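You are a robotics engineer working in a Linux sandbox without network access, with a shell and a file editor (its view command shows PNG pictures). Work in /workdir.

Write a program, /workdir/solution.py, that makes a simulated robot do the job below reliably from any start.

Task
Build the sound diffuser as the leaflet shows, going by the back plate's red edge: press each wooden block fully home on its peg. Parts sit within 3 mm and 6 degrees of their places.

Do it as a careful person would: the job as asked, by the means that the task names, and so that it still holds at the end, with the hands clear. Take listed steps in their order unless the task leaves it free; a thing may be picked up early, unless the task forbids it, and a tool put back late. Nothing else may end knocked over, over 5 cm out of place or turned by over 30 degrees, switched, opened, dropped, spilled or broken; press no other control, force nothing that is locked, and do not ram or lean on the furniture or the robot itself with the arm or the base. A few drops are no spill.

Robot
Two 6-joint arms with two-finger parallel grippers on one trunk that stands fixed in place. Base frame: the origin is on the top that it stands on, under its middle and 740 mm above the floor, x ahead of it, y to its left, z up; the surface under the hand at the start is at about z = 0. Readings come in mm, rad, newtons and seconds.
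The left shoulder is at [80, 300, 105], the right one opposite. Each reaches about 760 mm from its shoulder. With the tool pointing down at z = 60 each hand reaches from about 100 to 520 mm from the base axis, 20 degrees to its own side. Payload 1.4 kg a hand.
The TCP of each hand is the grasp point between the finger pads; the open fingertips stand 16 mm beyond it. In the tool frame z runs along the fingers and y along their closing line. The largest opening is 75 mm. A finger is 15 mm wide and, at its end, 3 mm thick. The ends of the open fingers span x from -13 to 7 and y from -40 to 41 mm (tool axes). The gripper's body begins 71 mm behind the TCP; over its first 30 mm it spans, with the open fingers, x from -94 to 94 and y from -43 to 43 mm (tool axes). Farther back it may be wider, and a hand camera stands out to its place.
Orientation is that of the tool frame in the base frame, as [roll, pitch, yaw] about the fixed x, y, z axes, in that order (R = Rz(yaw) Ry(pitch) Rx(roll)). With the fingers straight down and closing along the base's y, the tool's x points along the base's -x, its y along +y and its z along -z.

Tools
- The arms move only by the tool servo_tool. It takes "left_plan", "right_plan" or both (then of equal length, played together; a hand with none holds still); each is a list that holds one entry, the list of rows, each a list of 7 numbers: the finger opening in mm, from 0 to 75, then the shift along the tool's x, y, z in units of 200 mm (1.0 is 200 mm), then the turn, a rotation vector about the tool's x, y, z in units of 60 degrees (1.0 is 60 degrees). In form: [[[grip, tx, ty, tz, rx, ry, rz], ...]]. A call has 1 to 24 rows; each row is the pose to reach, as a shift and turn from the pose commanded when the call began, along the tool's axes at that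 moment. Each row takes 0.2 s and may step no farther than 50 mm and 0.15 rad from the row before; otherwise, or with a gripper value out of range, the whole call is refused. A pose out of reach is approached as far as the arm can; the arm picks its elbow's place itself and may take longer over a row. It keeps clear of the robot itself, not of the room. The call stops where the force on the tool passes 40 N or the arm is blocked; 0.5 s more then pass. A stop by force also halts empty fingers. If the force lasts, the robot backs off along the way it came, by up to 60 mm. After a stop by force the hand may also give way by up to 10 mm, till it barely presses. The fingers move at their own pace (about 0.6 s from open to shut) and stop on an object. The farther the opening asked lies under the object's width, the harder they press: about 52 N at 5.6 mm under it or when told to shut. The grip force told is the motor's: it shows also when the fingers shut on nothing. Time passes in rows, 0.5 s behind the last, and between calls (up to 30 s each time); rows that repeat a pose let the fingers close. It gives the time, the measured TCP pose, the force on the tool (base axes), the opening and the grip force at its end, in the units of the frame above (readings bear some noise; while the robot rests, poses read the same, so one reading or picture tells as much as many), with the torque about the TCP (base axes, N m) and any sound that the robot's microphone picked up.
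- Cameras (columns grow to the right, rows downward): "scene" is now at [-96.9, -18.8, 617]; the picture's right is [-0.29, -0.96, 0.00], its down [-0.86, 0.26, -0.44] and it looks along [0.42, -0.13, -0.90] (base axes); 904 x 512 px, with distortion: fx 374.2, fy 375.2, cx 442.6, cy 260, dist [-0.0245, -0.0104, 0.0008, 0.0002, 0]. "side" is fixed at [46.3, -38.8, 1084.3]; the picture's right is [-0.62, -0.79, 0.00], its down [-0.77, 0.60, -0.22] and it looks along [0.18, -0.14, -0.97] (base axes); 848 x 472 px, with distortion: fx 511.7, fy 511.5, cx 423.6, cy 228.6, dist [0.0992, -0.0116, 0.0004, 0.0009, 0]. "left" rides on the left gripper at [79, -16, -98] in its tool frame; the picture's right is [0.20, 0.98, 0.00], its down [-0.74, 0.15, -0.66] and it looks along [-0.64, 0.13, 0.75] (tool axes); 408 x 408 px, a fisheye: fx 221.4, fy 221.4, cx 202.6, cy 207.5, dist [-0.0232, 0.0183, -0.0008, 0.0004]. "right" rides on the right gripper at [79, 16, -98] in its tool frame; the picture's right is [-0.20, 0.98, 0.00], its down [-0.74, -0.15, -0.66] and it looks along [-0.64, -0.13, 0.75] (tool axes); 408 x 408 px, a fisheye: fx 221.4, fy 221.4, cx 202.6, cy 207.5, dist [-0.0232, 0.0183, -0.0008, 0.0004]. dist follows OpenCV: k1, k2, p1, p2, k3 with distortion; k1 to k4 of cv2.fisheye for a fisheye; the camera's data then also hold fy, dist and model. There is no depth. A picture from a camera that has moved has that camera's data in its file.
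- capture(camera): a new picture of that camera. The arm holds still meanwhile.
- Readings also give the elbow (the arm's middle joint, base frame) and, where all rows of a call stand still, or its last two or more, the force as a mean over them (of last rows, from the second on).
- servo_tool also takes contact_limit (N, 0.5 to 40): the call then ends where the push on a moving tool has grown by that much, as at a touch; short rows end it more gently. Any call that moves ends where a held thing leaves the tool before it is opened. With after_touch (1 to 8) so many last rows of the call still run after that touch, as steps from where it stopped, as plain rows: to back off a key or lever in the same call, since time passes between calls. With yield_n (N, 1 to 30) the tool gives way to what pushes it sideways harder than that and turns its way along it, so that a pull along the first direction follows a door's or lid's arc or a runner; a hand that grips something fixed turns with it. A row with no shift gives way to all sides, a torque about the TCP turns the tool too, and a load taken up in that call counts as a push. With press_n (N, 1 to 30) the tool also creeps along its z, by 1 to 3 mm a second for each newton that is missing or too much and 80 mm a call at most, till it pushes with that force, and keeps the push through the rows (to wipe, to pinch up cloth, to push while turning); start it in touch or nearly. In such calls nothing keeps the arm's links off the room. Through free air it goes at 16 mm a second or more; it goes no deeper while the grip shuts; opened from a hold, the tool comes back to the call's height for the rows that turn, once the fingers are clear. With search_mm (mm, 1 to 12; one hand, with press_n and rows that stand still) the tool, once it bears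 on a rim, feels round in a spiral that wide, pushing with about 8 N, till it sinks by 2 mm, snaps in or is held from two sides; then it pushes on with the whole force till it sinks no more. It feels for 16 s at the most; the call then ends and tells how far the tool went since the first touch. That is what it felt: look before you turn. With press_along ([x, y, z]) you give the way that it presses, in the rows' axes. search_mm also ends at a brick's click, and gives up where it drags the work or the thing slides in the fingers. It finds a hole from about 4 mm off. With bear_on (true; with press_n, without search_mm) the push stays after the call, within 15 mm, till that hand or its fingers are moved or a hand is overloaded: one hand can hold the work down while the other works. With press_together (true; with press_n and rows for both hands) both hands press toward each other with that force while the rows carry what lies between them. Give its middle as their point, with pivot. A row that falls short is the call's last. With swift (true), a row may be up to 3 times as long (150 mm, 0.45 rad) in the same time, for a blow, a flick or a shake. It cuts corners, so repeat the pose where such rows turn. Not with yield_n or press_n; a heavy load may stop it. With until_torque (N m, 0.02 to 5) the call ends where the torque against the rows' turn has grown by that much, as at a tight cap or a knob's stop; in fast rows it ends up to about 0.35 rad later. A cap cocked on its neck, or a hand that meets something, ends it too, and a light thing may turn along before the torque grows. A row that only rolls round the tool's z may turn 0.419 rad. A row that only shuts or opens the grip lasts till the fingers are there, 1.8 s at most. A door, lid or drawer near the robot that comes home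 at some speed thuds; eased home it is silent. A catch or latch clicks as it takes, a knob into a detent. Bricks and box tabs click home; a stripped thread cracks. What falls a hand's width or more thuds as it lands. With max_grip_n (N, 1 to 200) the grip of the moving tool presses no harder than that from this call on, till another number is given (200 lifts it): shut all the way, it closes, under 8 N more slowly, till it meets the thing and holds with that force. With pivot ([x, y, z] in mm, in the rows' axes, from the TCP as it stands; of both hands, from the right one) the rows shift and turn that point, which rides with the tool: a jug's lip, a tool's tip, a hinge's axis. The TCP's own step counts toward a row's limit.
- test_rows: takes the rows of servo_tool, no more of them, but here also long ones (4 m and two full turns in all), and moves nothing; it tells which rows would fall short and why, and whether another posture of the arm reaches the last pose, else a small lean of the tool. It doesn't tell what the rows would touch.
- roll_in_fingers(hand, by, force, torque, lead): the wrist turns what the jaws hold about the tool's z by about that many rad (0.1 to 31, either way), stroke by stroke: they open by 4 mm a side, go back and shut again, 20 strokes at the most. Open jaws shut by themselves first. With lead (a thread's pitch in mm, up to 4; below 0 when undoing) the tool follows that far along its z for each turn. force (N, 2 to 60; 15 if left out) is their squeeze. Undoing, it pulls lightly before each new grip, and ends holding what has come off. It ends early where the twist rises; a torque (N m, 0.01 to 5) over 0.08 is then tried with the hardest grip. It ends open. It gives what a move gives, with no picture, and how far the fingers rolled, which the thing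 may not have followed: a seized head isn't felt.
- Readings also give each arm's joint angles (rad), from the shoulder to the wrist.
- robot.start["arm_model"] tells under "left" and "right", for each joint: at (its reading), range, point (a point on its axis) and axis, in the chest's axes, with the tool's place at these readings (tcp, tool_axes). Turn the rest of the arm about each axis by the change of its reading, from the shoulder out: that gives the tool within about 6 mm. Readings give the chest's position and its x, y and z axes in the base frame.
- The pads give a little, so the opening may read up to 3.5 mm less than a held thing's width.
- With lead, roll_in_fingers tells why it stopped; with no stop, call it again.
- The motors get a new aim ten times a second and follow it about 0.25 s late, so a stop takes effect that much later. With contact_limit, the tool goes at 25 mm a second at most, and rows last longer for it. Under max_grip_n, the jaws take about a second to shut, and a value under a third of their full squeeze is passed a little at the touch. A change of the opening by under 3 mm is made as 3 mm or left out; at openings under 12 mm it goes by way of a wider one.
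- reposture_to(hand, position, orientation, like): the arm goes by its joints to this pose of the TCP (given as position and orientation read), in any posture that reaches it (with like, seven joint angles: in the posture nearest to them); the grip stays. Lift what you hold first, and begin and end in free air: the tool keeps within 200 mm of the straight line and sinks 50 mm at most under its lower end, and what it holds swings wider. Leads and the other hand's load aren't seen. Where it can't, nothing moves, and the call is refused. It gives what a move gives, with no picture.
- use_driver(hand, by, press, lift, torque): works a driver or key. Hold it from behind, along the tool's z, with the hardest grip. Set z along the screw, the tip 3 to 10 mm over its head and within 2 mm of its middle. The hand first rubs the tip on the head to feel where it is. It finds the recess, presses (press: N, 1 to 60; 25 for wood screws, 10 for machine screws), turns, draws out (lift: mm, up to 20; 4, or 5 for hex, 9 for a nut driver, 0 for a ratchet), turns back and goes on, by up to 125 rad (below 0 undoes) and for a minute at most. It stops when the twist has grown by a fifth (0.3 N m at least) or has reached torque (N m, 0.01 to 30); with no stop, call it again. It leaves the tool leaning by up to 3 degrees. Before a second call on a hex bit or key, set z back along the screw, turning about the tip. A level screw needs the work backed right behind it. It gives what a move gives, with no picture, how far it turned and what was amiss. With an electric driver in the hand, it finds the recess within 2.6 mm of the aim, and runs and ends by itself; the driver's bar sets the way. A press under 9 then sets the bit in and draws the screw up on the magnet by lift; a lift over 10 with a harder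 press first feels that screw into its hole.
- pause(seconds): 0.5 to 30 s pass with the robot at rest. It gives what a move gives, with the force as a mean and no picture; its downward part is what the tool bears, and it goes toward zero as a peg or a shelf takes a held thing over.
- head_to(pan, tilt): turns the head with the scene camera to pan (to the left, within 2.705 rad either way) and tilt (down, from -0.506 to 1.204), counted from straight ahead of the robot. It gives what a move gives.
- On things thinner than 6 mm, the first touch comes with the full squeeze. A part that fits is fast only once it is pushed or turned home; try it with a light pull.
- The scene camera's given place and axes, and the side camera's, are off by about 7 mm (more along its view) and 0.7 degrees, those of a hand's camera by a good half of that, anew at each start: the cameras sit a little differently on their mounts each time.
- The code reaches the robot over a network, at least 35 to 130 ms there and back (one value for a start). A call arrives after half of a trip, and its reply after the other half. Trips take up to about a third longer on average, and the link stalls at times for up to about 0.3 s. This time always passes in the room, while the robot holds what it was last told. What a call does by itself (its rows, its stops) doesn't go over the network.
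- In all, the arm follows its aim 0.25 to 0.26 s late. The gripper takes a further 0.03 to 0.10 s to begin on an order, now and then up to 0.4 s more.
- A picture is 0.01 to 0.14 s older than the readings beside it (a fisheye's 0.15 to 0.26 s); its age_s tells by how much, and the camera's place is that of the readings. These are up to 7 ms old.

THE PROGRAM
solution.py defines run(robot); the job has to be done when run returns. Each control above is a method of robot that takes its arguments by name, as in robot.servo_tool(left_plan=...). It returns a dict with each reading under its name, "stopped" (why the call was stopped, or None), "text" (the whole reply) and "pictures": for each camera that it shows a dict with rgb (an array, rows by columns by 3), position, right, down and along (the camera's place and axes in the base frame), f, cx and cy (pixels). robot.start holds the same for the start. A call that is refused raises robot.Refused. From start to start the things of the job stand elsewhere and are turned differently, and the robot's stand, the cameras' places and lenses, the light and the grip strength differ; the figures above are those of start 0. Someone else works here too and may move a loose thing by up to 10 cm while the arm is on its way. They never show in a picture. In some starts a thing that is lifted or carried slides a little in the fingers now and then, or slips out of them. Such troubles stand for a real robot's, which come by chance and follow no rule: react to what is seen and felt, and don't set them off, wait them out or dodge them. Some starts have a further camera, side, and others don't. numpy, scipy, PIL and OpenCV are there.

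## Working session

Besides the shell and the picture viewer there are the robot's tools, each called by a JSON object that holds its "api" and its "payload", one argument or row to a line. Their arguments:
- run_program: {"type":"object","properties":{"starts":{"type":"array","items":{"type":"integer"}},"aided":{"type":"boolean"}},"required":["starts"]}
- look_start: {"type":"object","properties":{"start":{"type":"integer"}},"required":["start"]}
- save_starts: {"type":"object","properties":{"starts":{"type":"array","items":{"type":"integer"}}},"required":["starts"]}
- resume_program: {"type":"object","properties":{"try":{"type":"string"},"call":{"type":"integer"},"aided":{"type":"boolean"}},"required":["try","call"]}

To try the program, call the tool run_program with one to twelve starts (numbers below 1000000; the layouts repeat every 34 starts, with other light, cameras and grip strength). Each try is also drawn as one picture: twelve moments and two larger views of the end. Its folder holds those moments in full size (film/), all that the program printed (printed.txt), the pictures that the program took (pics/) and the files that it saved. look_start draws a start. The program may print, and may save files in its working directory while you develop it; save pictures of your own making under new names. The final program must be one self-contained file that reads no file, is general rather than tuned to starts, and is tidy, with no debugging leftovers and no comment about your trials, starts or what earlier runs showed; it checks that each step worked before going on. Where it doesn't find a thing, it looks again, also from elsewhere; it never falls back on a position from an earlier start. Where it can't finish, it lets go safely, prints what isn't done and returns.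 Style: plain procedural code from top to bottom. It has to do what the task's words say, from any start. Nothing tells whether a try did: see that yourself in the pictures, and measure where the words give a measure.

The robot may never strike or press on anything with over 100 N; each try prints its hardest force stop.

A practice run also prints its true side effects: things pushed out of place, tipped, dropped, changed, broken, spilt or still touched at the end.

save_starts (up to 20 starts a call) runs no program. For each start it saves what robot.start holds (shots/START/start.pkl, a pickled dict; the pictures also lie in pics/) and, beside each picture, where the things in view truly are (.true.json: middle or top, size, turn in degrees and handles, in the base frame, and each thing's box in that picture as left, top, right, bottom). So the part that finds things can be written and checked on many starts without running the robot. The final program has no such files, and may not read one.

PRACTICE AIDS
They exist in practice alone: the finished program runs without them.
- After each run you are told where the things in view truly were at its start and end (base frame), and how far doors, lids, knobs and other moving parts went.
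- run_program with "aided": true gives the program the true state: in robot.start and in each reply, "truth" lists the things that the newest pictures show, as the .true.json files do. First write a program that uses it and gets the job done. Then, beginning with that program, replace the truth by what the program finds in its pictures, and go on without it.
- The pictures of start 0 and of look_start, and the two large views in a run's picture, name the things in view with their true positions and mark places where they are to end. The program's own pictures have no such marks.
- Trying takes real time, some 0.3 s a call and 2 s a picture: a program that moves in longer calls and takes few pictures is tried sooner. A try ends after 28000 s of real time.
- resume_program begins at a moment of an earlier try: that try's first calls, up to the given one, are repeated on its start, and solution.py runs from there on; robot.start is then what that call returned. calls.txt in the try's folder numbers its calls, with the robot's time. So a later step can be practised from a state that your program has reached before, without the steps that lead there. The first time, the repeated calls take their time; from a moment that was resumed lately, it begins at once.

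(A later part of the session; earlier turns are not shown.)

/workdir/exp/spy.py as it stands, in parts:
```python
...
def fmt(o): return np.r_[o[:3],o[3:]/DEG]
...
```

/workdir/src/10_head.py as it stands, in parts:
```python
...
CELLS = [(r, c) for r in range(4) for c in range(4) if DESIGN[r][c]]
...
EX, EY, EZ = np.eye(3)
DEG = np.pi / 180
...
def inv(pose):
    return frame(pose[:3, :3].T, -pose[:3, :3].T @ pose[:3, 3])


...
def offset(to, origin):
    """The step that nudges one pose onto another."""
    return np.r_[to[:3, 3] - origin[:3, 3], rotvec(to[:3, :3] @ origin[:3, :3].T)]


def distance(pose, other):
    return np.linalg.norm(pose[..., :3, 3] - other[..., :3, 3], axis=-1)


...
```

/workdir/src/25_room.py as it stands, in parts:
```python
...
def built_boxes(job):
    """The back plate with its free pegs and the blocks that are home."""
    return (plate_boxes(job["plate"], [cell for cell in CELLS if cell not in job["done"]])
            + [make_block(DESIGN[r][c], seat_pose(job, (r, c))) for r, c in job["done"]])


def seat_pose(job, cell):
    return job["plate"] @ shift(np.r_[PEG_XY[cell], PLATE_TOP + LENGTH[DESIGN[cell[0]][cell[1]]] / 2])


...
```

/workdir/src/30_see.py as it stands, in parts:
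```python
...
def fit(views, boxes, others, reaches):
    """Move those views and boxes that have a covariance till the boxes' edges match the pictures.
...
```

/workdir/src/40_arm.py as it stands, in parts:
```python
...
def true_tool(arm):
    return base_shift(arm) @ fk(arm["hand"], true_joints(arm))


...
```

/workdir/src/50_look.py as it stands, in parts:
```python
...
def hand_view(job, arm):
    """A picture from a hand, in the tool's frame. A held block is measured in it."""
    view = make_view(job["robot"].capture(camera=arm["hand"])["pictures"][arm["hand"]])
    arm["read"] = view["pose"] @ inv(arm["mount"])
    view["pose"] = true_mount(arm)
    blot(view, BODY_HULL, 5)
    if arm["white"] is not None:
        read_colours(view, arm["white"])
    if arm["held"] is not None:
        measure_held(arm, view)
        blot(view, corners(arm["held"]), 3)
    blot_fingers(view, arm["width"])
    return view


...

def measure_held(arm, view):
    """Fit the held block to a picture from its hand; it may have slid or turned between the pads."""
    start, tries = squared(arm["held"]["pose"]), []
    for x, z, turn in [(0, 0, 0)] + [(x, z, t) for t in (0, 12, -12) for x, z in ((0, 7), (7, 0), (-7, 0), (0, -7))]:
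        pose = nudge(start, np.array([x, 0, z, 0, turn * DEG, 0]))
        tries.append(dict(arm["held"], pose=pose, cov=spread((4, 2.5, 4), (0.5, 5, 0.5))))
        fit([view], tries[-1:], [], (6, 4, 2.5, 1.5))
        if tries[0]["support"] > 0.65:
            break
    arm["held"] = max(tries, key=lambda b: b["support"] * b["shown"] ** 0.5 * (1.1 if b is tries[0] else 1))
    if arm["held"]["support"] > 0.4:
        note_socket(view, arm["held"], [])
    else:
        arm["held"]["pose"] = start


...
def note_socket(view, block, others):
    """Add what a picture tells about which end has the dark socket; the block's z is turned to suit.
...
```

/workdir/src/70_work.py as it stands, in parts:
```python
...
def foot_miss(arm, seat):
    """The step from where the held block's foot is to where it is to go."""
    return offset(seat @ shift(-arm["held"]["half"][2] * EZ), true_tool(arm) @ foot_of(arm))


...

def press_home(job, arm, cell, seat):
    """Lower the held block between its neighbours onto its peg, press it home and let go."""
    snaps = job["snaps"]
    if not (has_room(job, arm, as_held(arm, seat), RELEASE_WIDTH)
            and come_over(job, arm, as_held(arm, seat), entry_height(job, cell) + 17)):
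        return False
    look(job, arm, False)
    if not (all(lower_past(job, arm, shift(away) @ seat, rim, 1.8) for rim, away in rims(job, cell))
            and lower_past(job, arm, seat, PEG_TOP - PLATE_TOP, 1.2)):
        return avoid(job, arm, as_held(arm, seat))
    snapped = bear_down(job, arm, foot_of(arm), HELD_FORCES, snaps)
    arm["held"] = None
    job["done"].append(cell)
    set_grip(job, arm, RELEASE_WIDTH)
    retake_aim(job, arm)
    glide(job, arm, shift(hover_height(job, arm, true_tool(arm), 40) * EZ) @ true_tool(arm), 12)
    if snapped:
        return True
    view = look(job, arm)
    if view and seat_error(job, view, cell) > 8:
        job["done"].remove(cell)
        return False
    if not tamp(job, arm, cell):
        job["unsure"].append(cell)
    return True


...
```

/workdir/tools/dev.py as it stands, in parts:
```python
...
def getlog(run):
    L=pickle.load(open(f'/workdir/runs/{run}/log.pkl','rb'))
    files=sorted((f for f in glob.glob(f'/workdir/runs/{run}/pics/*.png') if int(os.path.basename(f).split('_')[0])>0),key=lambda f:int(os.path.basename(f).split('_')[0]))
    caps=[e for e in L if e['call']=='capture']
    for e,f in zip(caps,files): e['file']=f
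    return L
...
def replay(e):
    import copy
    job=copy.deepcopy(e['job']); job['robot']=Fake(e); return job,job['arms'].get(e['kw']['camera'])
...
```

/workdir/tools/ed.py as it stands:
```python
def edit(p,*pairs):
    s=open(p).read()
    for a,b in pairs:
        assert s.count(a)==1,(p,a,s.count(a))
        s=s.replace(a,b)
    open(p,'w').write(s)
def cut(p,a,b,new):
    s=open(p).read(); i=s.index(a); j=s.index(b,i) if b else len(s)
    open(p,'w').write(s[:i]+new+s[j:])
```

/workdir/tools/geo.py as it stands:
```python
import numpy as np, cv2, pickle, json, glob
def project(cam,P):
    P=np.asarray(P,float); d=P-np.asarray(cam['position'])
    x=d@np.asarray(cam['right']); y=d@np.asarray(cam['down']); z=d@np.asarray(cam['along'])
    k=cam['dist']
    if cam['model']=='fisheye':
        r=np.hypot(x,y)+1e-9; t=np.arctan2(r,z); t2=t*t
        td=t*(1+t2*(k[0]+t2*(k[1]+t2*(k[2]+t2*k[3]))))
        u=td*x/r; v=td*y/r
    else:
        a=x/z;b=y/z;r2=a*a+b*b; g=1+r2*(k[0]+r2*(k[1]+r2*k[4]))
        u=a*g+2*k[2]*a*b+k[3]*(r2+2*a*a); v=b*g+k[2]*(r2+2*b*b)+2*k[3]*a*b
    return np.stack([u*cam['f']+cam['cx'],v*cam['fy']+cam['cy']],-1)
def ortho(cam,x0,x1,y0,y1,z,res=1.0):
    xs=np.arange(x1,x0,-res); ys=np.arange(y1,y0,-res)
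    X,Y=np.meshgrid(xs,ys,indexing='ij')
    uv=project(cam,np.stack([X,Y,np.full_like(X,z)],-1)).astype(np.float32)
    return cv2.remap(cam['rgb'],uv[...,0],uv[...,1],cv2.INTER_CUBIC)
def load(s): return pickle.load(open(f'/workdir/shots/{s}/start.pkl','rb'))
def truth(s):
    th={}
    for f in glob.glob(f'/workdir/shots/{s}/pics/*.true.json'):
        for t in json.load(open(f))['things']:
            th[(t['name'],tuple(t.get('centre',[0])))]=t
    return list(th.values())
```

View /workdir/v/a.png

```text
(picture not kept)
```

```bash
cd /workdir; cat exp/e4.py; cat runs/007_start0/printed.txt | cut -c1-260 | head -70
```

```text
STIFF=np.array([80,80,80,10,10,10.])*1000
def run(robot):
    robot=Spy(robot); job={'robot':robot,'arms':{h:make_arm(robot.start,h) for h in HANDS},'plate':shift([295.3,-159.7,0])}; robot.job=job
    take_readings(job,robot.start)
    arm=job['arms']['right']; TB=tblocks(robot.start['truth']); PB=plate_boxes(job['plate'],CELLS)
    def repost(P):
        r=robot.reposture_to(hand='right',position=P[:3,3].tolist(),orientation=Rotation.from_matrix(P[:3,:3]).as_euler('xyz').tolist()); arm['aim']=P; take_readings(job,r); show(arm,'repost')
    def extra(r):
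        known=('t:','left_','right_','chest','head pan','right joints','left joints')
        x=[l for l in r['text'].split('\n') if not l.startswith(known)]
        if x: print('   TEXT',x)
    try:
        jgo(job,arm,frame(tool_axes(0,20*DEG),[220,-480,190]),0)
        jgo(job,arm,frame(tool_axes(0,20*DEG),[330,-260,180])); show(arm); locate(job,arm,PB+TB)
        for kind,xy,yaw,cell in (('beige',(398,-329),-14,(2,1)),('brown',(270,-407),-4,(0,2))):
            b=min(TB,key=lambda b:np.linalg.norm(b['pose'][:2,3]-xy)); L=LENGTH[kind]
            G=frame(tool_axes(yaw*DEG,12*DEG),b['pose'][:3,3]+(0,0,L/2-4))
            up=lambda P,z: frame(P[:3,:3],np.r_[P[:2,3],z])
            jgo(job,arm,frame(tool_axes(yaw*DEG,22*DEG),np.r_[G[:2,3],175]),0); glide(job,arm,shift([0,0,40])@G); show(arm); locate(job,arm,PB+TB)
            glide(job,arm,G); show(arm,'at grasp'); print(G[:3,3])
            set_grip(job,arm,0); show(arm,'shut')
            TB=[x for x in TB if x is not b]
            B=frame(rot(yaw*DEG*EZ),b['pose'][:3,3]); held=inv(true_tool(arm))@B; held[1,3]=0
            arm['held']=make_block(kind,held); locate(job,arm,PB+TB)
            seat=job['plate']@shift(np.r_[PEG_XY[cell],PLATE_TOP+L/2])
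            def where(tag):
                v=locate(job,arm,PB+TB); X=v['pose']@inv(true_mount(arm))@arm['held']['pose']@shift([0,0,-L/2])
                print(tag,'foot-seat',fmt(offset(X,seat@shift([0,0,-L/2]))),[(t['centre'],t['yaw'],t['tilt'],t['foot_top_z']) for t in job['truth'] if kind in t['name'] and np.linalg.norm(np.array(t['centre'])[:2]-seat[:2,3])<20])
            def goal(dx,dy,dz,yaw): return nudge(seat,np.array([dx,dy,dz,0,0,yaw*DEG]))@inv(arm['held']['pose'])
            def bear(aim0,n,rows=5):
                q=ik('right',aim0); J=jacobian('right',q,arm['held']['pose']@shift([0,0,-L/2]))
                r=play(job,arm,[fk('right',q-J[2]*n/STIFF)]*rows); show(arm,'bear %d'%n); print('    mean',r.get('right_mean force'),r['right_moment'],'w',r['right_width']); extra(r)
            if kind=='beige': glide(job,arm,up(G,150),rest=0); jgo(job,arm,goal(0,0,80,0),0)
            else: glide(job,arm,up(G,160),rest=0); jgo(job,arm,goal(-60,-60,40,0),0); jgo(job,arm,goal(0,0,40,0),0)
            glide(job,arm,goal(0,0,25,0)); show(arm); where('hover')
            for dx,dy,yaw,mode in ((0,0,0,'bear'),(3.5,0,0,'search'),(0,3.5,0,'search'),(0,0,0,'final')):
                print('=== trial',kind,dx,dy,yaw,mode); robot.tag='trial'
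                for k in range(3):
                    settle(job,arm,goal(dx,dy,15-k,yaw),0.7); show(arm); where('a')
                if mode=='search':
                    r=robot.servo_tool(right_plan=[[[0,0,0,0,0,0,0]]*4],press_n=15,search_mm=5,press_along=(arm['aim'][:3,:3].T@-EZ).tolist()); take_readings(job,r); show(arm,'search'); extra(r); where('s')
                    repost(shift([0,0,30])@arm['read']); glide(job,arm,goal(0,0,20,0)); show(arm); where('e')
                    continue
                glide(job,arm,goal(dx,dy,0,yaw),stride=3); show(arm,'down'); extra(LOG[-1]); where('c')
                aim0=arm['aim']
                for n in ((5,10,20,30,36,42,10,0,-4,-8,-12,-18,-25) if mode=='bear' else (10,25,10,0)):
                    bear(aim0,n)
                    if n in (10,42,-8,-25): where('d')
                    if n<0 and (arm['read'][2,3]-aim0[2,3])>14: break
                if mode=='bear': glide(job,arm,goal(0,0,20,0)); show(arm); where('e')
            set_grip(job,arm,56); TB.append(make_block(kind,seat)); PB=plate_boxes(job['plate'],[c for c in CELLS if c!=cell]); arm['held']=None
            glide(job,arm,shift([0,0,35])@true_tool(arm)); locate(job,arm,PB+TB); print([t for t in job['truth'] if kind in t['name'] and np.linalg.norm(np.array(t['centre'])[:2]-seat[:2,3])<20])
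            glide(job,arm,frame(tool_axes(0,22*DEG),np.r_[seat[:2,3],175]),rest=0); set_grip(job,arm,75)
    finally: save()
 t 4.1 true [ 331.4 -257.3  184.1] read-aim [-5.7  1.3  0.7  0.6  0.6  0.5] push [-0.   0.6 -0.3 -0.9 -0.8  0.2] F [-2.2 -0.8 -0.2] w 75.0 real 1.9 
  look: miss [-3.5 -3.3 -3.   0.4 -1.5  1. ] sd [0.2 0.2 0.1 0.  0.1 0. ] support 0.89 
 t 7.4 true [ 396.5 -330.5   71.5] read-aim [-0.5  0.2  5.5 -0.7 -0.2 -0.3] push [-0.4  0.6  0.5 -0.8  0.8 -0.5] F [-1.2  0.3  2. ] w 75.0 real 1.8 
  look: miss [-0.4 -1.6 -1.2  0.7 -0.1  0.1] sd [0.2 0.2 0.1 0.1 0.1 0. ] support 0.76 
at grasp t 8.9 true [ 397.5 -328.9   32.3] read-aim [ 1.  -0.2  6.1  0.7 -0.6  0.2] push [ 0.4  0.7  0.5 -0.6 -0.8  0.4] F [-0.3 -0.1  2. ] w 75.0 real 1.2 
[ 398.  -329.    33.5]
shut t 10.5 true [ 397.6 -328.3   31.8] read-aim [ 1.1  0.3  5.7  0.5 -0.6  0.3] push [ 0.2  0.7  0.4 -0.5 -0.6  0.4] F [ 0.8 -0.3  2.9] w 41.2 real 3.3 
  look: miss [-0.3 -0.7 -0.5  0.1  0.1 -0.1] sd [0.2 0.2 0.1 0.1 0.1 0. ] support 0.78 ('held', array([0.7, 2.8, 6.1]), array([ 0.4, 10.7,  1.7]), '0.84')
 t 15.9 true [ 272.2 -138.9   72.8] read-aim [-2.1  3.4  4.4  0.7  0.3  1. ] push [-0.4  0.3  0.7 -0.7 -0.8  0.5] F [1.2 1.3 2. ] w 41.2 real 2.1 
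  look: miss [-0.9 -1.  -0.6 -1.  -0.3  0.1] sd [0.1 0.1 0.1 0.  0.  0. ] support 0.82 ('held', array([1.1, 2.9, 5.2]), array([ 0.1, 10.9,  1.7]), '0.88')
hover foot-seat [-0.8 -2.  23.4 -0.8 -0.  -0.8] [([272.0, -139.0, 65.0], -180.0, 1, [52.0, 78.0])]
=== trial beige 0 0 0 bear
 t 20.7 true [ 274.5 -139.9   64.5] read-aim [-5.2  1.2 -9.7 -0.3  1.7 -0. ] push [-0.4 -1.2 -1.1  0.6 -0.6 -0.5] F [-0.2  0.2 -3.1] w 41.2 real 1.4 
  look: miss [ 0.7  0.4  0.9  0.2 -0.4  0.1] sd [0.1 0.1 0.1 0.  0.  0. ] support 0.80 ('held', array([1. , 2.8, 5.5]), array([ 0.8, 10.7,  1.8]), '0.84')
a foot-seat [ 3.9  0.5 16.9 -0.4 -0.7 -0.2] [([276.0, -136.0, 60.0], -179.0, 1, [47.0, 73.0])]
 t 22.0 true [ 272.9 -139.9   63.6] read-aim [ 0.  -0.4 -1.8 -1.2  0.4 -0.2] push [-0.4 -1.   0.6 -0.7  0.9 -0.5] F [2.  3.  0.6] w 41.2 real 1.7 
  look: miss [ 0.  -0.3 -1.4 -0.2 -0.  -0.1] sd [0.1 0.1 0.1 0.  0.  0. ] support 0.81 ('held', array([1.2, 2.9, 5.5]), array([ 0.2, 11.1,  1.8]), '0.90')
a foot-seat [ 0.4 -0.8 13.4  0.4 -0.1 -0. ] [([273.0, -138.0, 57.0], -178.0, 1, [44.0, 70.0])]
 t 26.8 true [ 273.6 -139.7   60.7] read-aim [ -4.8   0.5 -10.2  -0.3   1.5   0.6] push [-0.3 -1.  -1.4  1.  -0.7  0.2] F [-0.1  0.5 -2.4] w 41.2 real 1.5 
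  look: miss [ 0.3 -0.1  0.5  0.  -0.   0.1] sd [0.1 0.1 0.1 0.  0.  0. ] support 0.80 ('held', array([1.2, 2.9, 5.3]), array([ 0.4, 10.8,  1.9]), '0.89')
a foot-seat [ 1.1 -0.2 12.5 -0.  -0.5 -0.4] [([273.0, -137.0, 56.0], -179.0, 1, [43.0, 68.0])]
down t 28.9 true [ 272.5 -140.7   51. ] read-aim [ 0.9 -0.4  6.8 -0.2 -1.1 -0.3] push [-0.3  1.1  0.5 -0.9  0.8 -0.4] F [-0.2  1.   5.8] w 41.2 real 4.6 
  look: miss [ 0.6  0.  -1.1  0.1  0.2  0. ] sd [0.1 0.1 0.1 0.  0.  0. ] support 0.81 ('held', array([1. , 2.9, 5.6]), array([ 1.1, 10.5,  1.8]), '0.90')
c foot-seat [ 0.7 -0.4  1.  -0.6 -0.7  0.2] [([273.0, -138.0, 44.0], -178.0, 1, [31.0, 57.0])]
bear 5 t 30.6 true [ 273.  -140.1   50.1] read-aim [ 4.5  3.2 13.6  1.  -2.1  0. ] push [-0.2  1.9  1.4 -1.   0.4 -0.2] F [-1.2 -0.1  9.2] w 41.2 real 4.4 
    mean [-1.3, 0.08, 8.93] [-0.12, -0.06, -0.04] w 41.2
bear 10 t 32.2 true [ 272.9 -139.8   50.2] read-aim [ 8.4  7.  20.3  1.9 -3.3  0. ] push [-0.4  2.7  2.2 -1.1  0.3 -0.3] F [-1.2  0.  14.2] w 41.2 real 4.1 
    mean [-0.81, -0.18, 13.61] [-0.13, -0.06, -0.07] w 41.2
  look: miss [ 0.2  0.  -0.2  0.   0.1 -0.1] sd [0.1 0.1 0.1 0.  0.  0. ] support 0.81 ('held', array([1.1, 2.6, 5.9]), array([ 1.2, 10.5,  1.8]), '0.90')
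d foot-seat [ 0.7 -0.6  0.4 -0.7 -0.6  0.4] [([273.0, -138.0, 44.0], -178.0, 1, [31.0, 57.0])]
bear 20 t 33.9 true [ 273.1 -140.    47.9] read-aim [16.8 14.6 31.3  4.  -5.2  0.1] push [-0.3  4.   3.9 -1.3 -0.3 -0.2] F [-1.2  0.4 22.8] w 41.2 real 5.1 
    mean [-1.95, 0.74, 22.5] [-0.12, -0.26, -0.15] w 41.2
   TEXT ['heard: snap']
bear 30 t 35.5 true [ 270.7 -141.5   44.3] read-aim [23.7 21.4 40.3  5.8 -6.9  0.1] push [-0.3  5.3  5.1 -1.6 -0.8 -0.2] F [-0.5  1.7 30.2] w 41.2 real 4.6 
    mean [-1.03, 1.26, 29.16] [-0.15, -0.16, -0.04] w 41.2
bear 36 t 37.0 true [ 270.4 -141.5   43.9] read-aim [29.3 26.5 46.9  7.2 -8.2  0.1] push [-0.3  6.4  6.  -1.6 -1.1 -0.2] F [-1.9  1.4 35.2] w 41.2 real 6.1 
    mean [-1.44, 1.28, 34.67] [-0.01, -0.23, -0.1] w 41.2
bear 42 t 38.6 true [ 273.3 -139.7   47.9] read-aim [0. 0. 0. 0. 0. 0.] push [0. 0. 0. 0. 0. 0.] F [-1.2  0.   5.5] w 41.2 real 5.5 stopped in row 5 (right hand): the force on the tool passed its limit at 40 N (the readings are from after the stop); the comman
    mean [-1.43, 0.04, 39.09] [-0.12, -0.13, -0.06] w 41.2
   TEXT ['stops so far: 1, the hardest at 40 N', 'stopped in row 5 (right hand): the force on the tool passed its limit at 40 N (the readings are from after the stop); the commanded pose is now the measured one']
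  look: miss [-0.4  0.1  0.5  0.  -0.  -0.1] sd [0.1 0.1 0.1 0.  0.  0. ] support 0.81 ('held', array([1.2, 2.6, 5.7]), array([ 1.4, 10.4,  1.5]), '0.87')
d foot-seat [ 0.6 -0.7 -0.6 -1.  -0.7  0.6] [([273.0, -138.0, 43.0], -178.0, 0, [30.0, 55.0])]
bear 10 t 40.3 true [ 273.3 -140.2   49.2] read-aim [ 8.6  6.6 19.3  1.8 -3.3  0.1] push [-0.4  2.6  2.1 -1.   0.4 -0.2] F [-2.2  1.3 16.7] w 41.2 real 6.3 
    mean [-1.71, 0.47, 15.83] [-0.23, -0.08, -0.03] w 41.2
   TEXT ['stops so far: 1, the hardest at 40 N']
  look: miss [-0.3  0.2 -0.3  0.1  0.  -0. ] sd [0.1 0.1 0.1 0.  0.  0. ] support 0.80 ('held', array([1.1, 2.7, 5.4]), array([1.7, 9.9, 1.5]), '0.87')
d foot-seat [ 0.7 -0.7 -0.4 -1.3 -1.2  0.6] [([273.0, -138.0, 43.0], -178.0, 0, [30.0, 55.0])]
bear 0 t 42.0 true [ 273.1 -140.    48.8] read-aim [ 1.1 -0.5  5.6 -0.3 -1.   0.1] push [-0.3  0.8  0.5 -0.7  0.8 -0.1] F [-1.9 -0.8  7. ] w 41.2 real 4.9 
    mean [-2.01, 0.1, 8.12] [-0.17, -0.11, -0.03] w 41.2
   TEXT ['stops so far: 1, the hardest at 40 N']
bear -4 t 43.6 true [ 273.2 -140.1   48.6] read-aim [-1.7 -3.3 -0.3 -1.1 -0.1  0.1] push [-0.2  0.1 -0.2 -0.6  1.  -0. ] F [-1.2  1.   3.7] w 41.2 real 4.1 
    mean [-1.78, 0.34, 4.0] [-0.18, -0.09, 0.0] w 41.2
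   TEXT ['stops so far: 1, the hardest at 40 N']
bear -8 t 45.1 true [ 273.3 -140.2   48.5] read-aim [-4.4 -6.  -6.2 -2.1  0.8  0. ] push [-0.2 -0.6 -0.8 -0.5  1.2 -0. ] F [-2.3 -0.5  0.3] w 41.2 real 3.8 
    mean [-2.2, -0.52, -0.39] [-0.17, -0.11, -0.03] w 41.2
   TEXT ['stops so far: 1, the hardest at 40 N']
  look: miss [-0.3  0.2 -0.2 -0.  -0.1  0.1] sd [0.1 0.1 0.1 0.  0.  0. ] support 0.82 ('held', array([1.4, 2.9, 5.2]), array([ 0.8, 10.3,  1.6]), '0.89')
d foot-seat [ 0.2 -0.4 -0.3 -0.4 -0.8  0.7] [([273.0, -138.0, 43.0], -178.0, 0, [30.0, 55.0])]
bear -12 t 46.9 true [ 273.2 -140.1   48.5] read-aim [ -6.8  -8.7 -12.1  -2.9   1.7  -0.1] push [-0.2 -1.3 -1.5 -0.4  1.4 -0.1] F [-2.3 -0.2 -4.8] w 41.2 real 4.4 
    mean [-2.74, -0.74, -4.1] [-0.09, -0.14, -0.05] w 41.2
   TEXT ['stops so far: 1, the hardest at 40 N']
bear -18 t 48.4 true [ 272.9 -139.4   48.9] read-aim [-10.7 -11.8 -20.8  -4.2   3.   -0.2] push [-0.3 -2.3 -2.4 -0.3  1.7 -0.2] F [-1.8 -0.4 -6.9] w 41.2 real 3.6 
    mean [-1.48, -1.3, -6.98] [-0.03, -0.03, -0.06] w 41.2
   TEXT ['stops so far: 1, the hardest at 40 N']
bear -25 t 50.0 true [ 272.5 -139.2   52.2] read-aim [-14.8 -15.7 -28.6  -5.5   4.9  -0.2] push [-0.2 -3.4 -2.8 -1.   1.8 -0. ] F [ 0.2 -0.1 -9.7] w 41.2 real 5.7 
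    mean [-0.72, -0.57, -8.96] [-0.01, 0.1, -0.12] w 41.2
   TEXT ['stops so far: 1, the hardest at 40 N']
  look: miss [-0.   0.  -4.5 -0.4 -0.4  0. ] sd [0.1 0.1 0.1 0.  0.1 0. ] support 0.70 ('held', array([1.2, 2.7, 5.4]), array([ 1.6, 10.1,  1.7]), '0.87')
d foot-seat [ 0.  -0.3 -0.1 -1.4 -1.   0.6] [([272.0, -137.0, 47.0], -178.0, 1, [34.0, 59.0])]
 t 51.3 true [ 262.3 -142.    57.3] read-aim [ -8.2  -5.6 -22.9  -2.8   3.2   0.1] push [-0.4 -2.8 -2.6  1.1  0.6 -0.2] F [ 0.4  0.3 -8.9] w 41.2 real 4.4 
```

```bash
cd /workdir; grep -n -A4 "^search\|=== trial" runs/007_start0/printed.txt | grep -v "look:\|mean\|^--" | cut -c1-330 | head -50; cat src/../shots/0/pics/000_scene.true.json 2>/dev/null | python3 -c "
import json,sys
d=json.load(sys.stdin)
for t in (d if isinstance(d,list) else d.get('things',[]))[:3]: print(t)"
```

```text
12:=== trial beige 0 0 0 bear
13- t 20.7 true [ 274.5 -139.9   64.5] read-aim [-5.2  1.2 -9.7 -0.3  1.7 -0. ] push [-0.4 -1.2 -1.1  0.6 -0.6 -0.5] F [-0.2  0.2 -3.1] w 41.2 real 1.4 
15-a foot-seat [ 3.9  0.5 16.9 -0.4 -0.7 -0.2] [([276.0, -136.0, 60.0], -179.0, 1, [47.0, 73.0])]
16- t 22.0 true [ 272.9 -139.9   63.6] read-aim [ 0.  -0.4 -1.8 -1.2  0.4 -0.2] push [-0.4 -1.   0.6 -0.7  0.9 -0.5] F [2.  3.  0.6] w 41.2 real 1.7 
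73:=== trial beige 3.5 0 0 search
74- t 56.1 true [ 272.1 -138.9   60. ] read-aim [-13.7   2.9 -21.2   0.2   4.6   0.4] push [-0.4 -2.3 -2.7  1.2 -2.7 -0.5] F [-1.3  1.6 -8. ] w 41.2 real 3.8 
76-a foot-seat [1.2 2.5 4.7 1.7 0.4 0.3] [([271.0, -138.0, 55.0], -179.0, 2, [42.0, 68.0])]
77- t 60.9 true [ 275.4 -141.2   57.6] read-aim [-16.2  -5.2 -22.1  -2.1   5.4   0.9] push [-0.2 -2.6 -2.5 -0.5 -1.4  0.4] F [-0.5 -0.1 -8.5] w 41.2 real 2.8 
83:search t 84.8 true [ 283.3 -134.    31.6] read-aim [ -6.2   3.5 -40.   -2.   -2.3  -0. ] push [-3.1 -0.7 -8.7  9.6  3.5 -2.5] F [-0.9 -7.1  3.1] w 41.4 real 60.1 
84-   TEXT ['the right tool went since the first touch: [0.7, 0.3, -3.2]', 'stops so far: 1, the hardest at 40 N']
86-s foot-seat [-4.2  1.1  0.9 -0.4 -1.3  0.7] [([284.0, -138.0, 48.0], -180.0, 3, [34.0, 61.0])]
87-repost t 85.8 true [ 266.5 -137.7   58.5] read-aim [ -6.1  -3.2 -17.6  -1.4   2.2  -0. ] push [-0.1 -1.7 -2.3  1.4 -0.3 -0.1] F [-0.7  0.  -8.5] w 41.4 real 2.5 
91:=== trial beige 0 3.5 0 search
92- t 91.7 true [ 273.2 -133.9   61.9] read-aim [-15.3  -5.  -19.6  -1.3   5.4  -0.4] push [ 0.2 -2.  -1.9 -1.4 -2.  -0.7] F [ 1.5 -0.3 -7.6] w 41.4 real 2.0 
94-a foot-seat [-5.2  0.1 12.9 -0.9  1.8  0.5] [([289.0, -138.0, 72.0], 179.0, 3, [58.0, 86.0])]
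95- t 96.5 true [ 270.1 -134.5   56. ] read-aim [-16.5  -6.4 -22.   -1.8   5.7  -0.2] push [ 0.2 -2.2 -2.1 -1.5 -1.9 -0.6] F [-1.1 -1.1 -7.5] w 41.4 real 1.5 
101:search t 121.7 true [ 273.9 -148.1   14.3] read-aim [-12.3  -7.2 -51.2  -2.3  -1.5  -1.1] push [ -2.2   0.2 -12.2  11.2   3.7  -2.3] F [-7.6  0.   5.7] w 41.2 real 64.9 
102-   TEXT ['the right tool went since the first touch: [-1.4, -7.4, -3.4]', 'stops so far: 1, the hardest at 40 N']
104-s foot-seat [  9.1  -9.4 -18.7  -2.5  -0.5   0.2] []
105-repost t 122.6 true [ 273.2 -144.6   32.6] read-aim [ -7.   -3.5 -19.5  -1.2   2.6   0.2] push [ 0.1 -1.7 -2.4  1.4 -0.7  0.1] F [-0.6 -0.3 -7.7] w 41.2 real 3.2 
109:=== trial beige 0 0 0 final
110- t 128.8 true [ 268.2 -136.3   52.2] read-aim [-15.2  -2.  -17.3  -0.9   5.    0.5] push [-0.1 -1.5 -1.5 -1.6 -2.4 -0.6] F [ 0.   0.2 -5.5] w 41.2 real 1.8 
112-a foot-seat [-3.5 -0.8  3.3 -2.1  2.9  0.1] [([281.0, -138.0, 87.0], 175.0, 2, [73.0, 100.0])]
113- t 133.5 true [ 264.2 -139.3   50. ] read-aim [-21.   -7.3 -27.4  -2.5   6.9   0.6] push [-0.  -1.9 -2.7 -2.4 -2.4 -0.5] F [ 0.6 -0.1 -8.2] w 41.2 real 1.9 
150:=== trial brown 0 0 0 bear
151-Traceback (most recent call last):
152-  File "<frozen runpy>", line 203, in _run_module_as_main
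153-  File "<frozen runpy>", line 88, in _run_code
{'name': 'orange diffuser block', 'centre': [363.0, -438.0, 37.0], 'size': [42.0, 42.0, 50.0], 'yaw': -61.0, 'tilt': 0, 'foot_top_z': [12.0, 62.0], 'box': [555, 114, 591, 153]}
{'name': 'brown diffuser block', 'centre': [269.0, 8.0, 62.0], 'size': [42.0, 42.0, 100.0], 'yaw': -87.0, 'tilt': 0, 'foot_top_z': [12.0, 112.0], 'box': [344, 189, 385, 246]}
{'name': 'beige diffuser block', 'centre': [269.0, -329.0, 25.0], 'size': [42.0, 42.0, 25.0], 'yaw': -88.0, 'tilt': 0, 'foot_top_z': [12.0, 37.0], 'box': [526, 171, 558, 201]}
```

```bash
cd /workdir; cat > tools/pegs.py <<'E'
import sys; sys.path.insert(0,'tools')
from dev import *
np.set_printoptions(precision=1,linewidth=220)
rows=[]
for run in sys.argv[1:]:
    L=getlog(run)
    for i,e in enumerate(L):
        st=e.get('stack',[])
        if e['call']=='servo_tool' and st[:4]==['play','follow','glide','lower_past']:
            job=L[i+1]['job']; h='right' if 'right_plan' in e['kw'] else 'left'; arm=job['arms'][h]
            held=true_tool(arm)@arm['held']['pose']
            cell=min(CELLS,key=lambda c:np.linalg.norm(seat_pose(job,c)[:2,3]-held[:2,3]))
            seat=seat_pose(job,cell); a0=e['job']['arms'][h]
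            m0=-foot_miss(a0,seat); m1=-foot_miss(arm,seat)
            if m0[2]>22: continue
            rows.append((run,i,cell,arm['held']['kind'],m0,m1,arm['force'][2],np.arccos(-true_tool(arm)[2,2])/DEG))
for r in sorted(rows,key=lambda r:-r[5][2]):
    if r[5][2]>4.5: print(r[0],r[1],r[2],r[3][:2],'from',fmt(r[4]) if 0 else np.r_[r[4][:3],r[4][3:]/DEG],'to',np.r_[r[5][:3],r[5][3:]/DEG],'F %.0f'%r[6],'lean %.0f'%r[7])
ok=np.array([r[5][2]<6 for r in rows]); m0=np.array([r[4] for r in rows]); m1=np.array([r[5] for r in rows])
print(len(rows),ok.mean())
for name,v in (('xy0',np.abs(m0[:,:2]).max(1)),('z0',m0[:,2]),('yaw0',np.abs(m0[:,5])/DEG),('tilt0',np.linalg.norm(m0[:,3:5],axis=1)/DEG),('lean',np.array([r[7] for r in rows]))):
    o=np.argsort(v); print(name,[('%.1f'%v[k].mean(),'%.2f'%ok[k].mean()) for k in np.array_split(o,5)])
print('mean drift ok',(m1-m0)[ok].mean(0),'stall',(m1-m0)[~ok].mean(0))
E
OMP_NUM_THREADS=1 python3 tools/pegs.py 011_start0 013_start{25,1,5,15,11,3}
```

```text
013_start1 48 (0, 0) be from [ 0.5  0.6 13.4 -0.   0.   0.1] to [ 2.   2.2 12.9  0.6 -1.1  0.3] F 10 lean 11
013_start1 569 (0, 2) br from [ -1.8   0.7  14.1  -0.1   0.5 -90. ] to [  2.5   0.8  11.7   1.2  -0.3 -89.9] F 10 lean 32
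013_start25 535 (0, 2) br from [ 1.  -0.6 17.5 -0.3  0.1 -0.2] to [ 4.3  2.6 11.6  0.5 -1.6  0.3] F 6 lean 32
013_start11 749 (1, 0) br from [ 0.8 -0.  15.   0.6 -0.1 90. ] to [ 0.9 -0.  11.6 -1.3 -0.2 89.8] F 6 lean 42
013_start25 90 (2, 1) be from [ 0.7 -0.3 17.5 -0.1 -0.3 -0. ] to [ 1.8  0.1 11.2 -0.4 -0.4  0.6] F 14 lean 20
013_start25 102 (2, 1) be from [ 0.5 -0.9 17.2 -0.4 -0.4 -0.1] to [ 2.3  0.6 11.2 -0.2 -0.4  0.7] F 15 lean 20
013_start11 662 (0, 2) br from [-0.2  0.6 16.7  0.1  0.  90.4] to [ 2.6  1.5 11.2 -0.1 -1.3 89.6] F 6 lean 41
013_start11 186 (1, 2) or from [-0.3 -0.7 14.3 -0.7  1.1 89.9] to [ 0.3  1.7 10.8  0.2 -1.3 89.8] F 6 lean 24
013_start11 279 (3, 0) or from [ -0.1   0.1  17.3   0.3   0.3 179.9] to [   0.9    2.8   10.6    0.9    1.4 -179.9] F 12 lean 21
013_start11 648 (0, 2) br from [-0.2  1.2 13.3  0.3  0.4 90. ] to [ 1.1  2.4 10.6 -0.2 -1.5 90. ] F 5 lean 41
013_start11 734 (1, 0) br from [ 0.8  0.3 13.4  0.  -0.5 89.8] to [ 2.5 -1.1 10.2 -1.  -0.6 89.8] F 10 lean 41
013_start11 937 (3, 1) br from [  0.3   0.6  13.3  -0.2   0.2 -89.9] to [  1.7   1.4  10.1   1.3   0.2 -90.1] F 6 lean 32
013_start25 740 (3, 1) br from [ -0.7   0.7  15.9   0.2  -1.5 -89.6] to [  1.    0.9   9.9   1.3  -0.  -89.5] F 9 lean 40
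013_start5 538 (1, 0) br from [  0.2  -1.   14.6  -0.3  -0.1 -90. ] to [  2.1   0.1   9.9   1.3   0.1 -90.1] F 7 lean 31
013_start25 82 (2, 1) be from [-0.2  0.1 15.1 -0.   0.   0.1] to [-0.9  1.2  9.8  0.1 -0.   0.1] F 10 lean 19
013_start11 344 (0, 1) te from [  0.4   0.   15.2  -0.1   0.1 179.6] to [   2.4    2.     9.6    1.4    0.2 -179.5] F 7 lean 31
013_start1 877 (3, 1) br from [  0.3   0.2  15.3   0.1   0.3 -90. ] to [ -0.6   1.4   9.5   1.7   0.6 -89.7] F 9 lean 40
013_start25 527 (0, 2) br from [ 0.3 -0.3 16.  -0.4 -0.4 -0.1] to [ 0.4  1.2  9.1  0.1 -0.6  0.1] F 9 lean 30
013_start25 324 (0, 1) te from [ -1.   -0.3  14.5  -0.7  -0.  -89.9] to [  2.    0.4   8.7   1.   -0.5 -89.8] F 5 lean 30
013_start1 656 (1, 0) br from [  -1.7    0.7   13.6   -0.8    0.6 -179.9] to [   0.3    1.5    8.7    1.1    0.9 -179.7] F 7 lean 31
013_start25 573 (1, 0) br from [-0.5  0.5 15.1 -0.1  0.3  0. ] to [ 0.2  0.9  8.7  1.  -0.9 -0. ] F 6 lean 32
013_start5 491 (0, 2) br from [-1.6 -0.3 14.2  0.3  0.4 -0.1] to [ 0.3  1.1  8.6  0.  -0.6  0.6] F 9 lean 31
013_start11 656 (0, 2) br from [-0.2  0.4 14.2  0.1  0.3 90.1] to [-0.2  0.6  8.4 -0.1 -0.7 89.8] F 5 lean 41
013_start25 86 (2, 1) be from [-0.8  0.9 17.   0.4  0.2  0.2] to [-2.3  0.4  8.3 -0.1  0.4  0.2] F 12 lean 19
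013_start1 664 (1, 0) br from [  -0.4   -0.2   16.3   -0.6   -0.5 -180. ] to [ -0.2   0.2   8.3  -1.1  -1.  179.9] F 7 lean 31
013_start15 102 (3, 2) be from [-0.7  0.9 15.1  0.1  0.1  0.2] to [ 0.9  0.9  8.   0.4 -0.2 -0.3] F 10 lean 11
013_start11 271 (3, 0) or from [  -1.2    0.1   13.6   -0.3    1.  -180. ] to [  -0.5    0.8    7.9    0.3    0.8 -179.8] F 8 lean 21
013_start1 773 (2, 2) br from [-16.3   0.1  13.7  -2.6   2.5 -89.4] to [-16.3   0.3   7.8  -0.7   1.9 -89.4] F 10 lean 18
013_start15 106 (3, 2) be from [-0.3 -0.5 13.9 -0.1  0.4 -0.1] to [ 0.5  0.7  7.7  0.  -0.   0.2] F 11 lean 10
013_start25 362 (0, 3) te from [-0.9  0.2 14.6  0.1  0.4  0. ] to [ 0.3  0.1  7.6  0.1 -0.6  0.1] F 5 lean 20
013_start1 641 (1, 0) br from [  0.8   0.5  14.1  -0.4  -0.5 180. ] to [   2.    -0.2    7.3    0.4    0.2 -180. ] F 9 lean 30
013_start11 198 (1, 2) or from [-0.5 -0.4 20.   0.   0.2 90.1] to [-0.6  1.8  5.8 -0.  -0.4 89.9] F 9 lean 16
013_start1 788 (2, 2) br from [ -7.4  -2.3  14.8  -1.1   0.7 -89.8] to [ -5.3  -0.3   5.2  -0.1   0.7 -89.8] F 11 lean 18
013_start5 306 (0, 3) te from [-0.2 -0.2 13.7 -0.   0.4  0.4] to [-0.3  1.   5.   0.5 -0.7  0.1] F 1 lean 20
013_start5 594 (2, 2) br from [ 1.4  0.3 15.1 -0.1 -0.2 -0.2] to [ 3.9  1.3  4.8  0.4 -1.1  0.2] F 4 lean 27
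109 0.7155963302752294
xy0 [('0.3', '0.73'), ('0.5', '0.77'), ('0.7', '0.77'), ('0.9', '0.73'), ('2.3', '0.57')]
z0 [('13.0', '0.82'), ('14.0', '0.64'), ('14.5', '0.82'), ('15.3', '0.68'), ('17.1', '0.62')]
yaw0 [('0.1', '0.55'), ('49.0', '0.77'), ('89.9', '0.73'), ('90.1', '0.86'), ('158.6', '0.67')]
tilt0 [('0.2', '0.68'), ('0.3', '0.77'), ('0.5', '0.64'), ('0.6', '0.77'), ('1.3', '0.71')]
lean [('9.3', '0.95'), ('16.5', '0.77'), ('20.1', '0.82'), ('28.9', '0.73'), ('37.1', '0.29')]
mean drift ok [ -0.2   0.5 -12.9   0.   -0.   -0.1] stall [ 1.2  0.8 -5.4  0.  -0.  -0.4]
```

```bash
cd /workdir; cp -r src src_v2; python3 - <<'E'
import sys; sys.path.insert(0,'tools')
from ed import *
edit('src/50_look.py',
('''        measure_held(arm, view)
''','''        to_tool = inv(true_tool(arm))
        near = [dict(box, pose=to_tool @ box["pose"], half=box["half"] + 4 * EZ) for box in built_boxes(job)
                if box["half"][2] > 10 and distance(box["pose"], true_tool(arm)) < 170]
        measure_held(arm, view, near)
'''),
('def measure_held(arm, view):','def measure_held(arm, view, others):'),
('fit([view], tries[-1:], [], (6, 4, 2.5, 1.5))','fit([view], tries[-1:], others, (6, 4, 2.5, 1.5))'),
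('note_socket(view, arm["held"], [])','note_socket(view, arm["held"], others)'))
E
cat > /tmp/a.py <<'E'
import sys; sys.path.insert(0,'tools')
from dev import *
np.set_printoptions(precision=1)
# re-run the held fit through each lowering, chaining the estimates, and compare with the truth
import copy
for run in sys.argv[1:]:
    L=getlog(run); prev=None; out=[]
    for i,e in enumerate(L):
        if e['call']!='capture': continue
        if 'press_home' not in e['stack'] or e['job']['arms'][e['kw']['camera']]['held'] is None: prev=None; continue
        j,a=replay(e)
        if prev is not None: a['held']=dict(a['held'],pose=prev)
        before=a['held']['pose']; hand_view(j,a); prev=a['held']['pose']
        old=L[i+1]['job']['arms'][a['hand']]['held']
        d=offset(prev,before); 
        if np.linalg.norm(d[:3])>1.5 or abs(d[4])>1.5*DEG or a['held']['support']<0.55 or (old and distance(old['pose'],prev)>1.5): print(run,i,a['held']['kind'],'jump',d[[0,2]],'%.1f'%(d[4]/DEG),'sup %.2f shown %.0f'%(a['held']['support'],a['held']['shown']),'vs old',(prev-old['pose'])[[0,2],3] if old else '')
E
OMP_NUM_THREADS=1 python3 /tmp/a.py 013_start1 013_start25 013_start11 | head -70
```

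```text
013_start1 99 beige jump [ 0.3 -2.2] -1.3 sup 0.84 shown 53 vs old [0.  0.2]
013_start1 153 orange jump [0.1 0.5] 0.6 sup 0.68 shown 45 vs old [0.3 1.7]
013_start1 155 orange jump [-0.1  0.1] -0.3 sup 0.68 shown 45 vs old [0.8 2.5]
013_start1 163 orange jump [-0.4 -1.4] -1.9 sup 0.62 shown 46 vs old [0.6 0.1]
013_start1 359 teal jump [ 0.7 -0.9] -0.0 sup 0.80 shown 62 vs old [ 1.6 -1.6]
013_start1 363 teal jump [-0.3  0.3] -0.4 sup 0.83 shown 59 vs old [-1.2  1.3]
013_start1 365 teal jump [ 1. -1.] 0.5 sup 0.75 shown 62 vs old [ 1. -1.]
013_start1 439 teal jump [ 1.5 -1.8] 0.1 sup 0.83 shown 60 vs old [ 0. -0.]
013_start1 543 brown jump [ 1.8 -2.5] 1.4 sup 0.85 shown 56 vs old [0. 0.]
013_start1 545 brown jump [-2.2  2.4] -0.5 sup 0.85 shown 56 vs old [0. 0.]
013_start1 551 brown jump [ 1.2 -1.3] 0.2 sup 0.83 shown 58 vs old [-0.  0.]
013_start1 557 brown jump [-1.6  1.8] -0.2 sup 0.84 shown 52 vs old [0. 0.]
013_start1 559 brown jump [ 1.4 -1.5] 0.2 sup 0.77 shown 54 vs old [ 0. -0.]
013_start1 563 brown jump [-1.7  1.4] -0.8 sup 0.81 shown 52 vs old [-1.9  1.7]
013_start1 567 brown jump [-0.   0.4] 0.4 sup 0.80 shown 50 vs old [-2.2  2.3]
013_start1 574 brown jump [ 1.6 -0.7] 1.3 sup 0.89 shown 50 vs old [ 0.1 -0.1]
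013_start1 576 brown jump [-1.3  0.8] -1.0 sup 0.81 shown 51 vs old [-0.2  0.1]
013_start1 578 brown jump [ 2.1 -1.5] 1.3 sup 0.82 shown 50 vs old [-0.1 -0. ]
013_start1 580 brown jump [-1.2  1.2] -0.4 sup 0.74 shown 52 vs old [-1.2  1.4]
013_start1 740 brown jump [ 1.2 -1.3] 1.4 sup 0.63 shown 70 vs old [-0. -0.]
013_start1 761 brown jump [ 0.8 -0.5] 1.7 sup 0.80 shown 57 vs old [1.6 1. ]
013_start1 763 brown jump [1. 1.] 2.1 sup 0.70 shown 56 vs old [5.4 8.1]
013_start1 765 brown jump [0.3 0.1] 0.4 sup 0.68 shown 56 vs old [5.3 8. ]
013_start1 767 brown jump [ 4.3 -3.5] 2.5 sup 0.68 shown 53 vs old [11.4  5.8]
013_start1 769 brown jump [-2.9  2.8] -0.9 sup 0.69 shown 51 vs old [ 2.1 11.5]
013_start1 771 brown jump [-4.2 -3.8] -16.7 sup 0.69 shown 60 vs old [-1.3  1.2]
013_start1 776 brown jump [-2.7  2.7] -0.8 sup 0.75 shown 60 vs old [-0.  0.]
013_start25 31 beige jump [-0.4 -1. ] -2.0 sup 0.78 shown 53 vs old [0.2 0.5]
013_start25 53 beige jump [-0.6 -1.1] -2.6 sup 0.92 shown 56 vs old [0.1 0.4]
013_start25 75 beige jump [ 0.5 -1.3] -2.6 sup 0.87 shown 55 vs old [-0.1 -0. ]
013_start25 77 beige jump [ 1.2 -0.3] 2.2 sup 0.84 shown 56 vs old [0.  0.1]
013_start25 141 beige jump [ 1.8 -3.6] -1.1 sup 0.85 shown 53 vs old [ 0. -0.]
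013_start25 198 orange jump [ 0. -0.] 0.0 sup 0.72 shown 44 vs old [2.5 1.3]
013_start25 202 orange jump [-0.6  1. ] -0.0 sup 0.74 shown 44 vs old [1.1 1.8]
013_start25 226 orange jump [-0.8  2. ] -1.0 sup 0.78 shown 56 vs old [-0.2  0.2]
013_start25 228 orange jump [ 1.3 -1.4] 0.1 sup 0.85 shown 56 vs old [ 0.3 -0.2]
013_start25 359 teal jump [ 1.3 -1.4] 0.3 sup 0.82 shown 59 vs old [ 0.2 -0.3]
013_start25 367 teal jump [-0.4  0.4] -0.0 sup 0.82 shown 61 vs old [ 1.7 -1.4]
013_start25 371 teal jump [ 0.2 -0.2] 0.0 sup 0.79 shown 60 vs old [ 1.1 -1.2]
013_start25 516 brown jump [ 1.3 -1.2] -0.7 sup 0.79 shown 70 vs old [0. 0.]
013_start25 637 brown jump [ 0.5 -1.7] -1.0 sup 0.67 shown 70 vs old [0. 0.]
013_start25 647 brown jump [-0.  -0.1] -0.1 sup 0.87 shown 58 vs old [ 3.3 -0. ]
013_start25 651 brown jump [0.5 0.1] 0.9 sup 0.81 shown 59 vs old [2.1 0.4]
013_start25 733 brown jump [ 0.2 -0.2] 0.2 sup 0.73 shown 64 vs old [-0.8  2.3]
013_start25 739 brown jump [-0.1  0.3] 0.5 sup 0.72 shown 64 vs old [-0.8  2.4]
013_start25 743 brown jump [ 1.3 -3. ] -1.2 sup 0.78 shown 64 vs old [-0.1  0.1]
013_start25 747 brown jump [-0.7  1.7] 2.1 sup 0.70 shown 55 vs old [-0.8  1.8]
013_start11 61 beige jump [-0.2  0.5] -2.0 sup 0.84 shown 53 vs old [-0.1  0.1]
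013_start11 87 beige jump [-0.2 -0.2] -1.7 sup 0.88 shown 53 vs old [0.1 0.6]
013_start11 145 beige jump [ 0.2 -0.3] -2.0 sup 0.82 shown 52 vs old [-0.   0.1]
013_start11 147 beige jump [-0. -0.] 1.7 sup 0.79 shown 52 vs old [ 0.  -0.1]
013_start11 151 beige jump [ 0.1 -0.2] -2.1 sup 0.83 shown 52 vs old [ 0.  -0.1]
013_start11 179 orange jump [0.5 0.1] 1.0 sup 0.70 shown 44 vs old [ 3.6 -0.5]
013_start11 189 orange jump [-0.3  0.1] -0.1 sup 0.72 shown 45 vs old [2.4 0.5]
013_start11 191 orange jump [ 0.1 -0.4] -0.5 sup 0.74 shown 44 vs old [ 4.7 -0.5]
013_start11 193 orange jump [ 0. -0.] -0.1 sup 0.75 shown 44 vs old [2.1 3.4]
013_start11 195 orange jump [-0.  0.] 0.0 sup 0.74 shown 44 vs old [2.  3.7]
013_start11 197 orange jump [-0.  0.] 0.0 sup 0.75 shown 46 vs old [1.5 3.9]
013_start11 232 orange jump [0.6 4.1] -1.4 sup 0.90 shown 56 vs old [-0.2  0.2]
013_start11 263 orange jump [1.  3.2] 0.9 sup 0.77 shown 56 vs old [-0.2  0. ]
013_start11 286 orange jump [0.2 0. ] -1.8 sup 0.79 shown 56 vs old [-0. -0.]
013_start11 592 teal jump [0.5 2.2] -0.2 sup 0.92 shown 72 vs old [ 0. -0.]
013_start11 594 teal jump [ 1.2 -1.2] 0.5 sup 0.88 shown 72 vs old [-0.  0.]
013_start11 739 brown jump [ 1.  -1.1] -0.0 sup 0.83 shown 45 vs old [ 0. -0.]
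013_start11 754 brown jump [ 1.  -1.1] 0.1 sup 0.90 shown 45 vs old [ 0. -0.]
013_start11 836 brown jump [ 0.6 -1.4] -0.8 sup 0.69 shown 68 vs old [-0.  0.]
013_start11 844 brown jump [-0.1 -1.7] -1.6 sup 0.68 shown 57 vs old [-0.4 -1.4]
013_start11 846 brown jump [-0.3 -0.4] -0.7 sup 0.73 shown 57 vs old [-1.1 -1.3]
013_start11 848 brown jump [1.  0.9] 2.0 sup 0.77 shown 58 vs old [-0.1 -0.1]
013_start11 944 brown jump [ 0.2 -0.5] -0.3 sup 0.78 shown 57 vs old [1.9 1.6]
```

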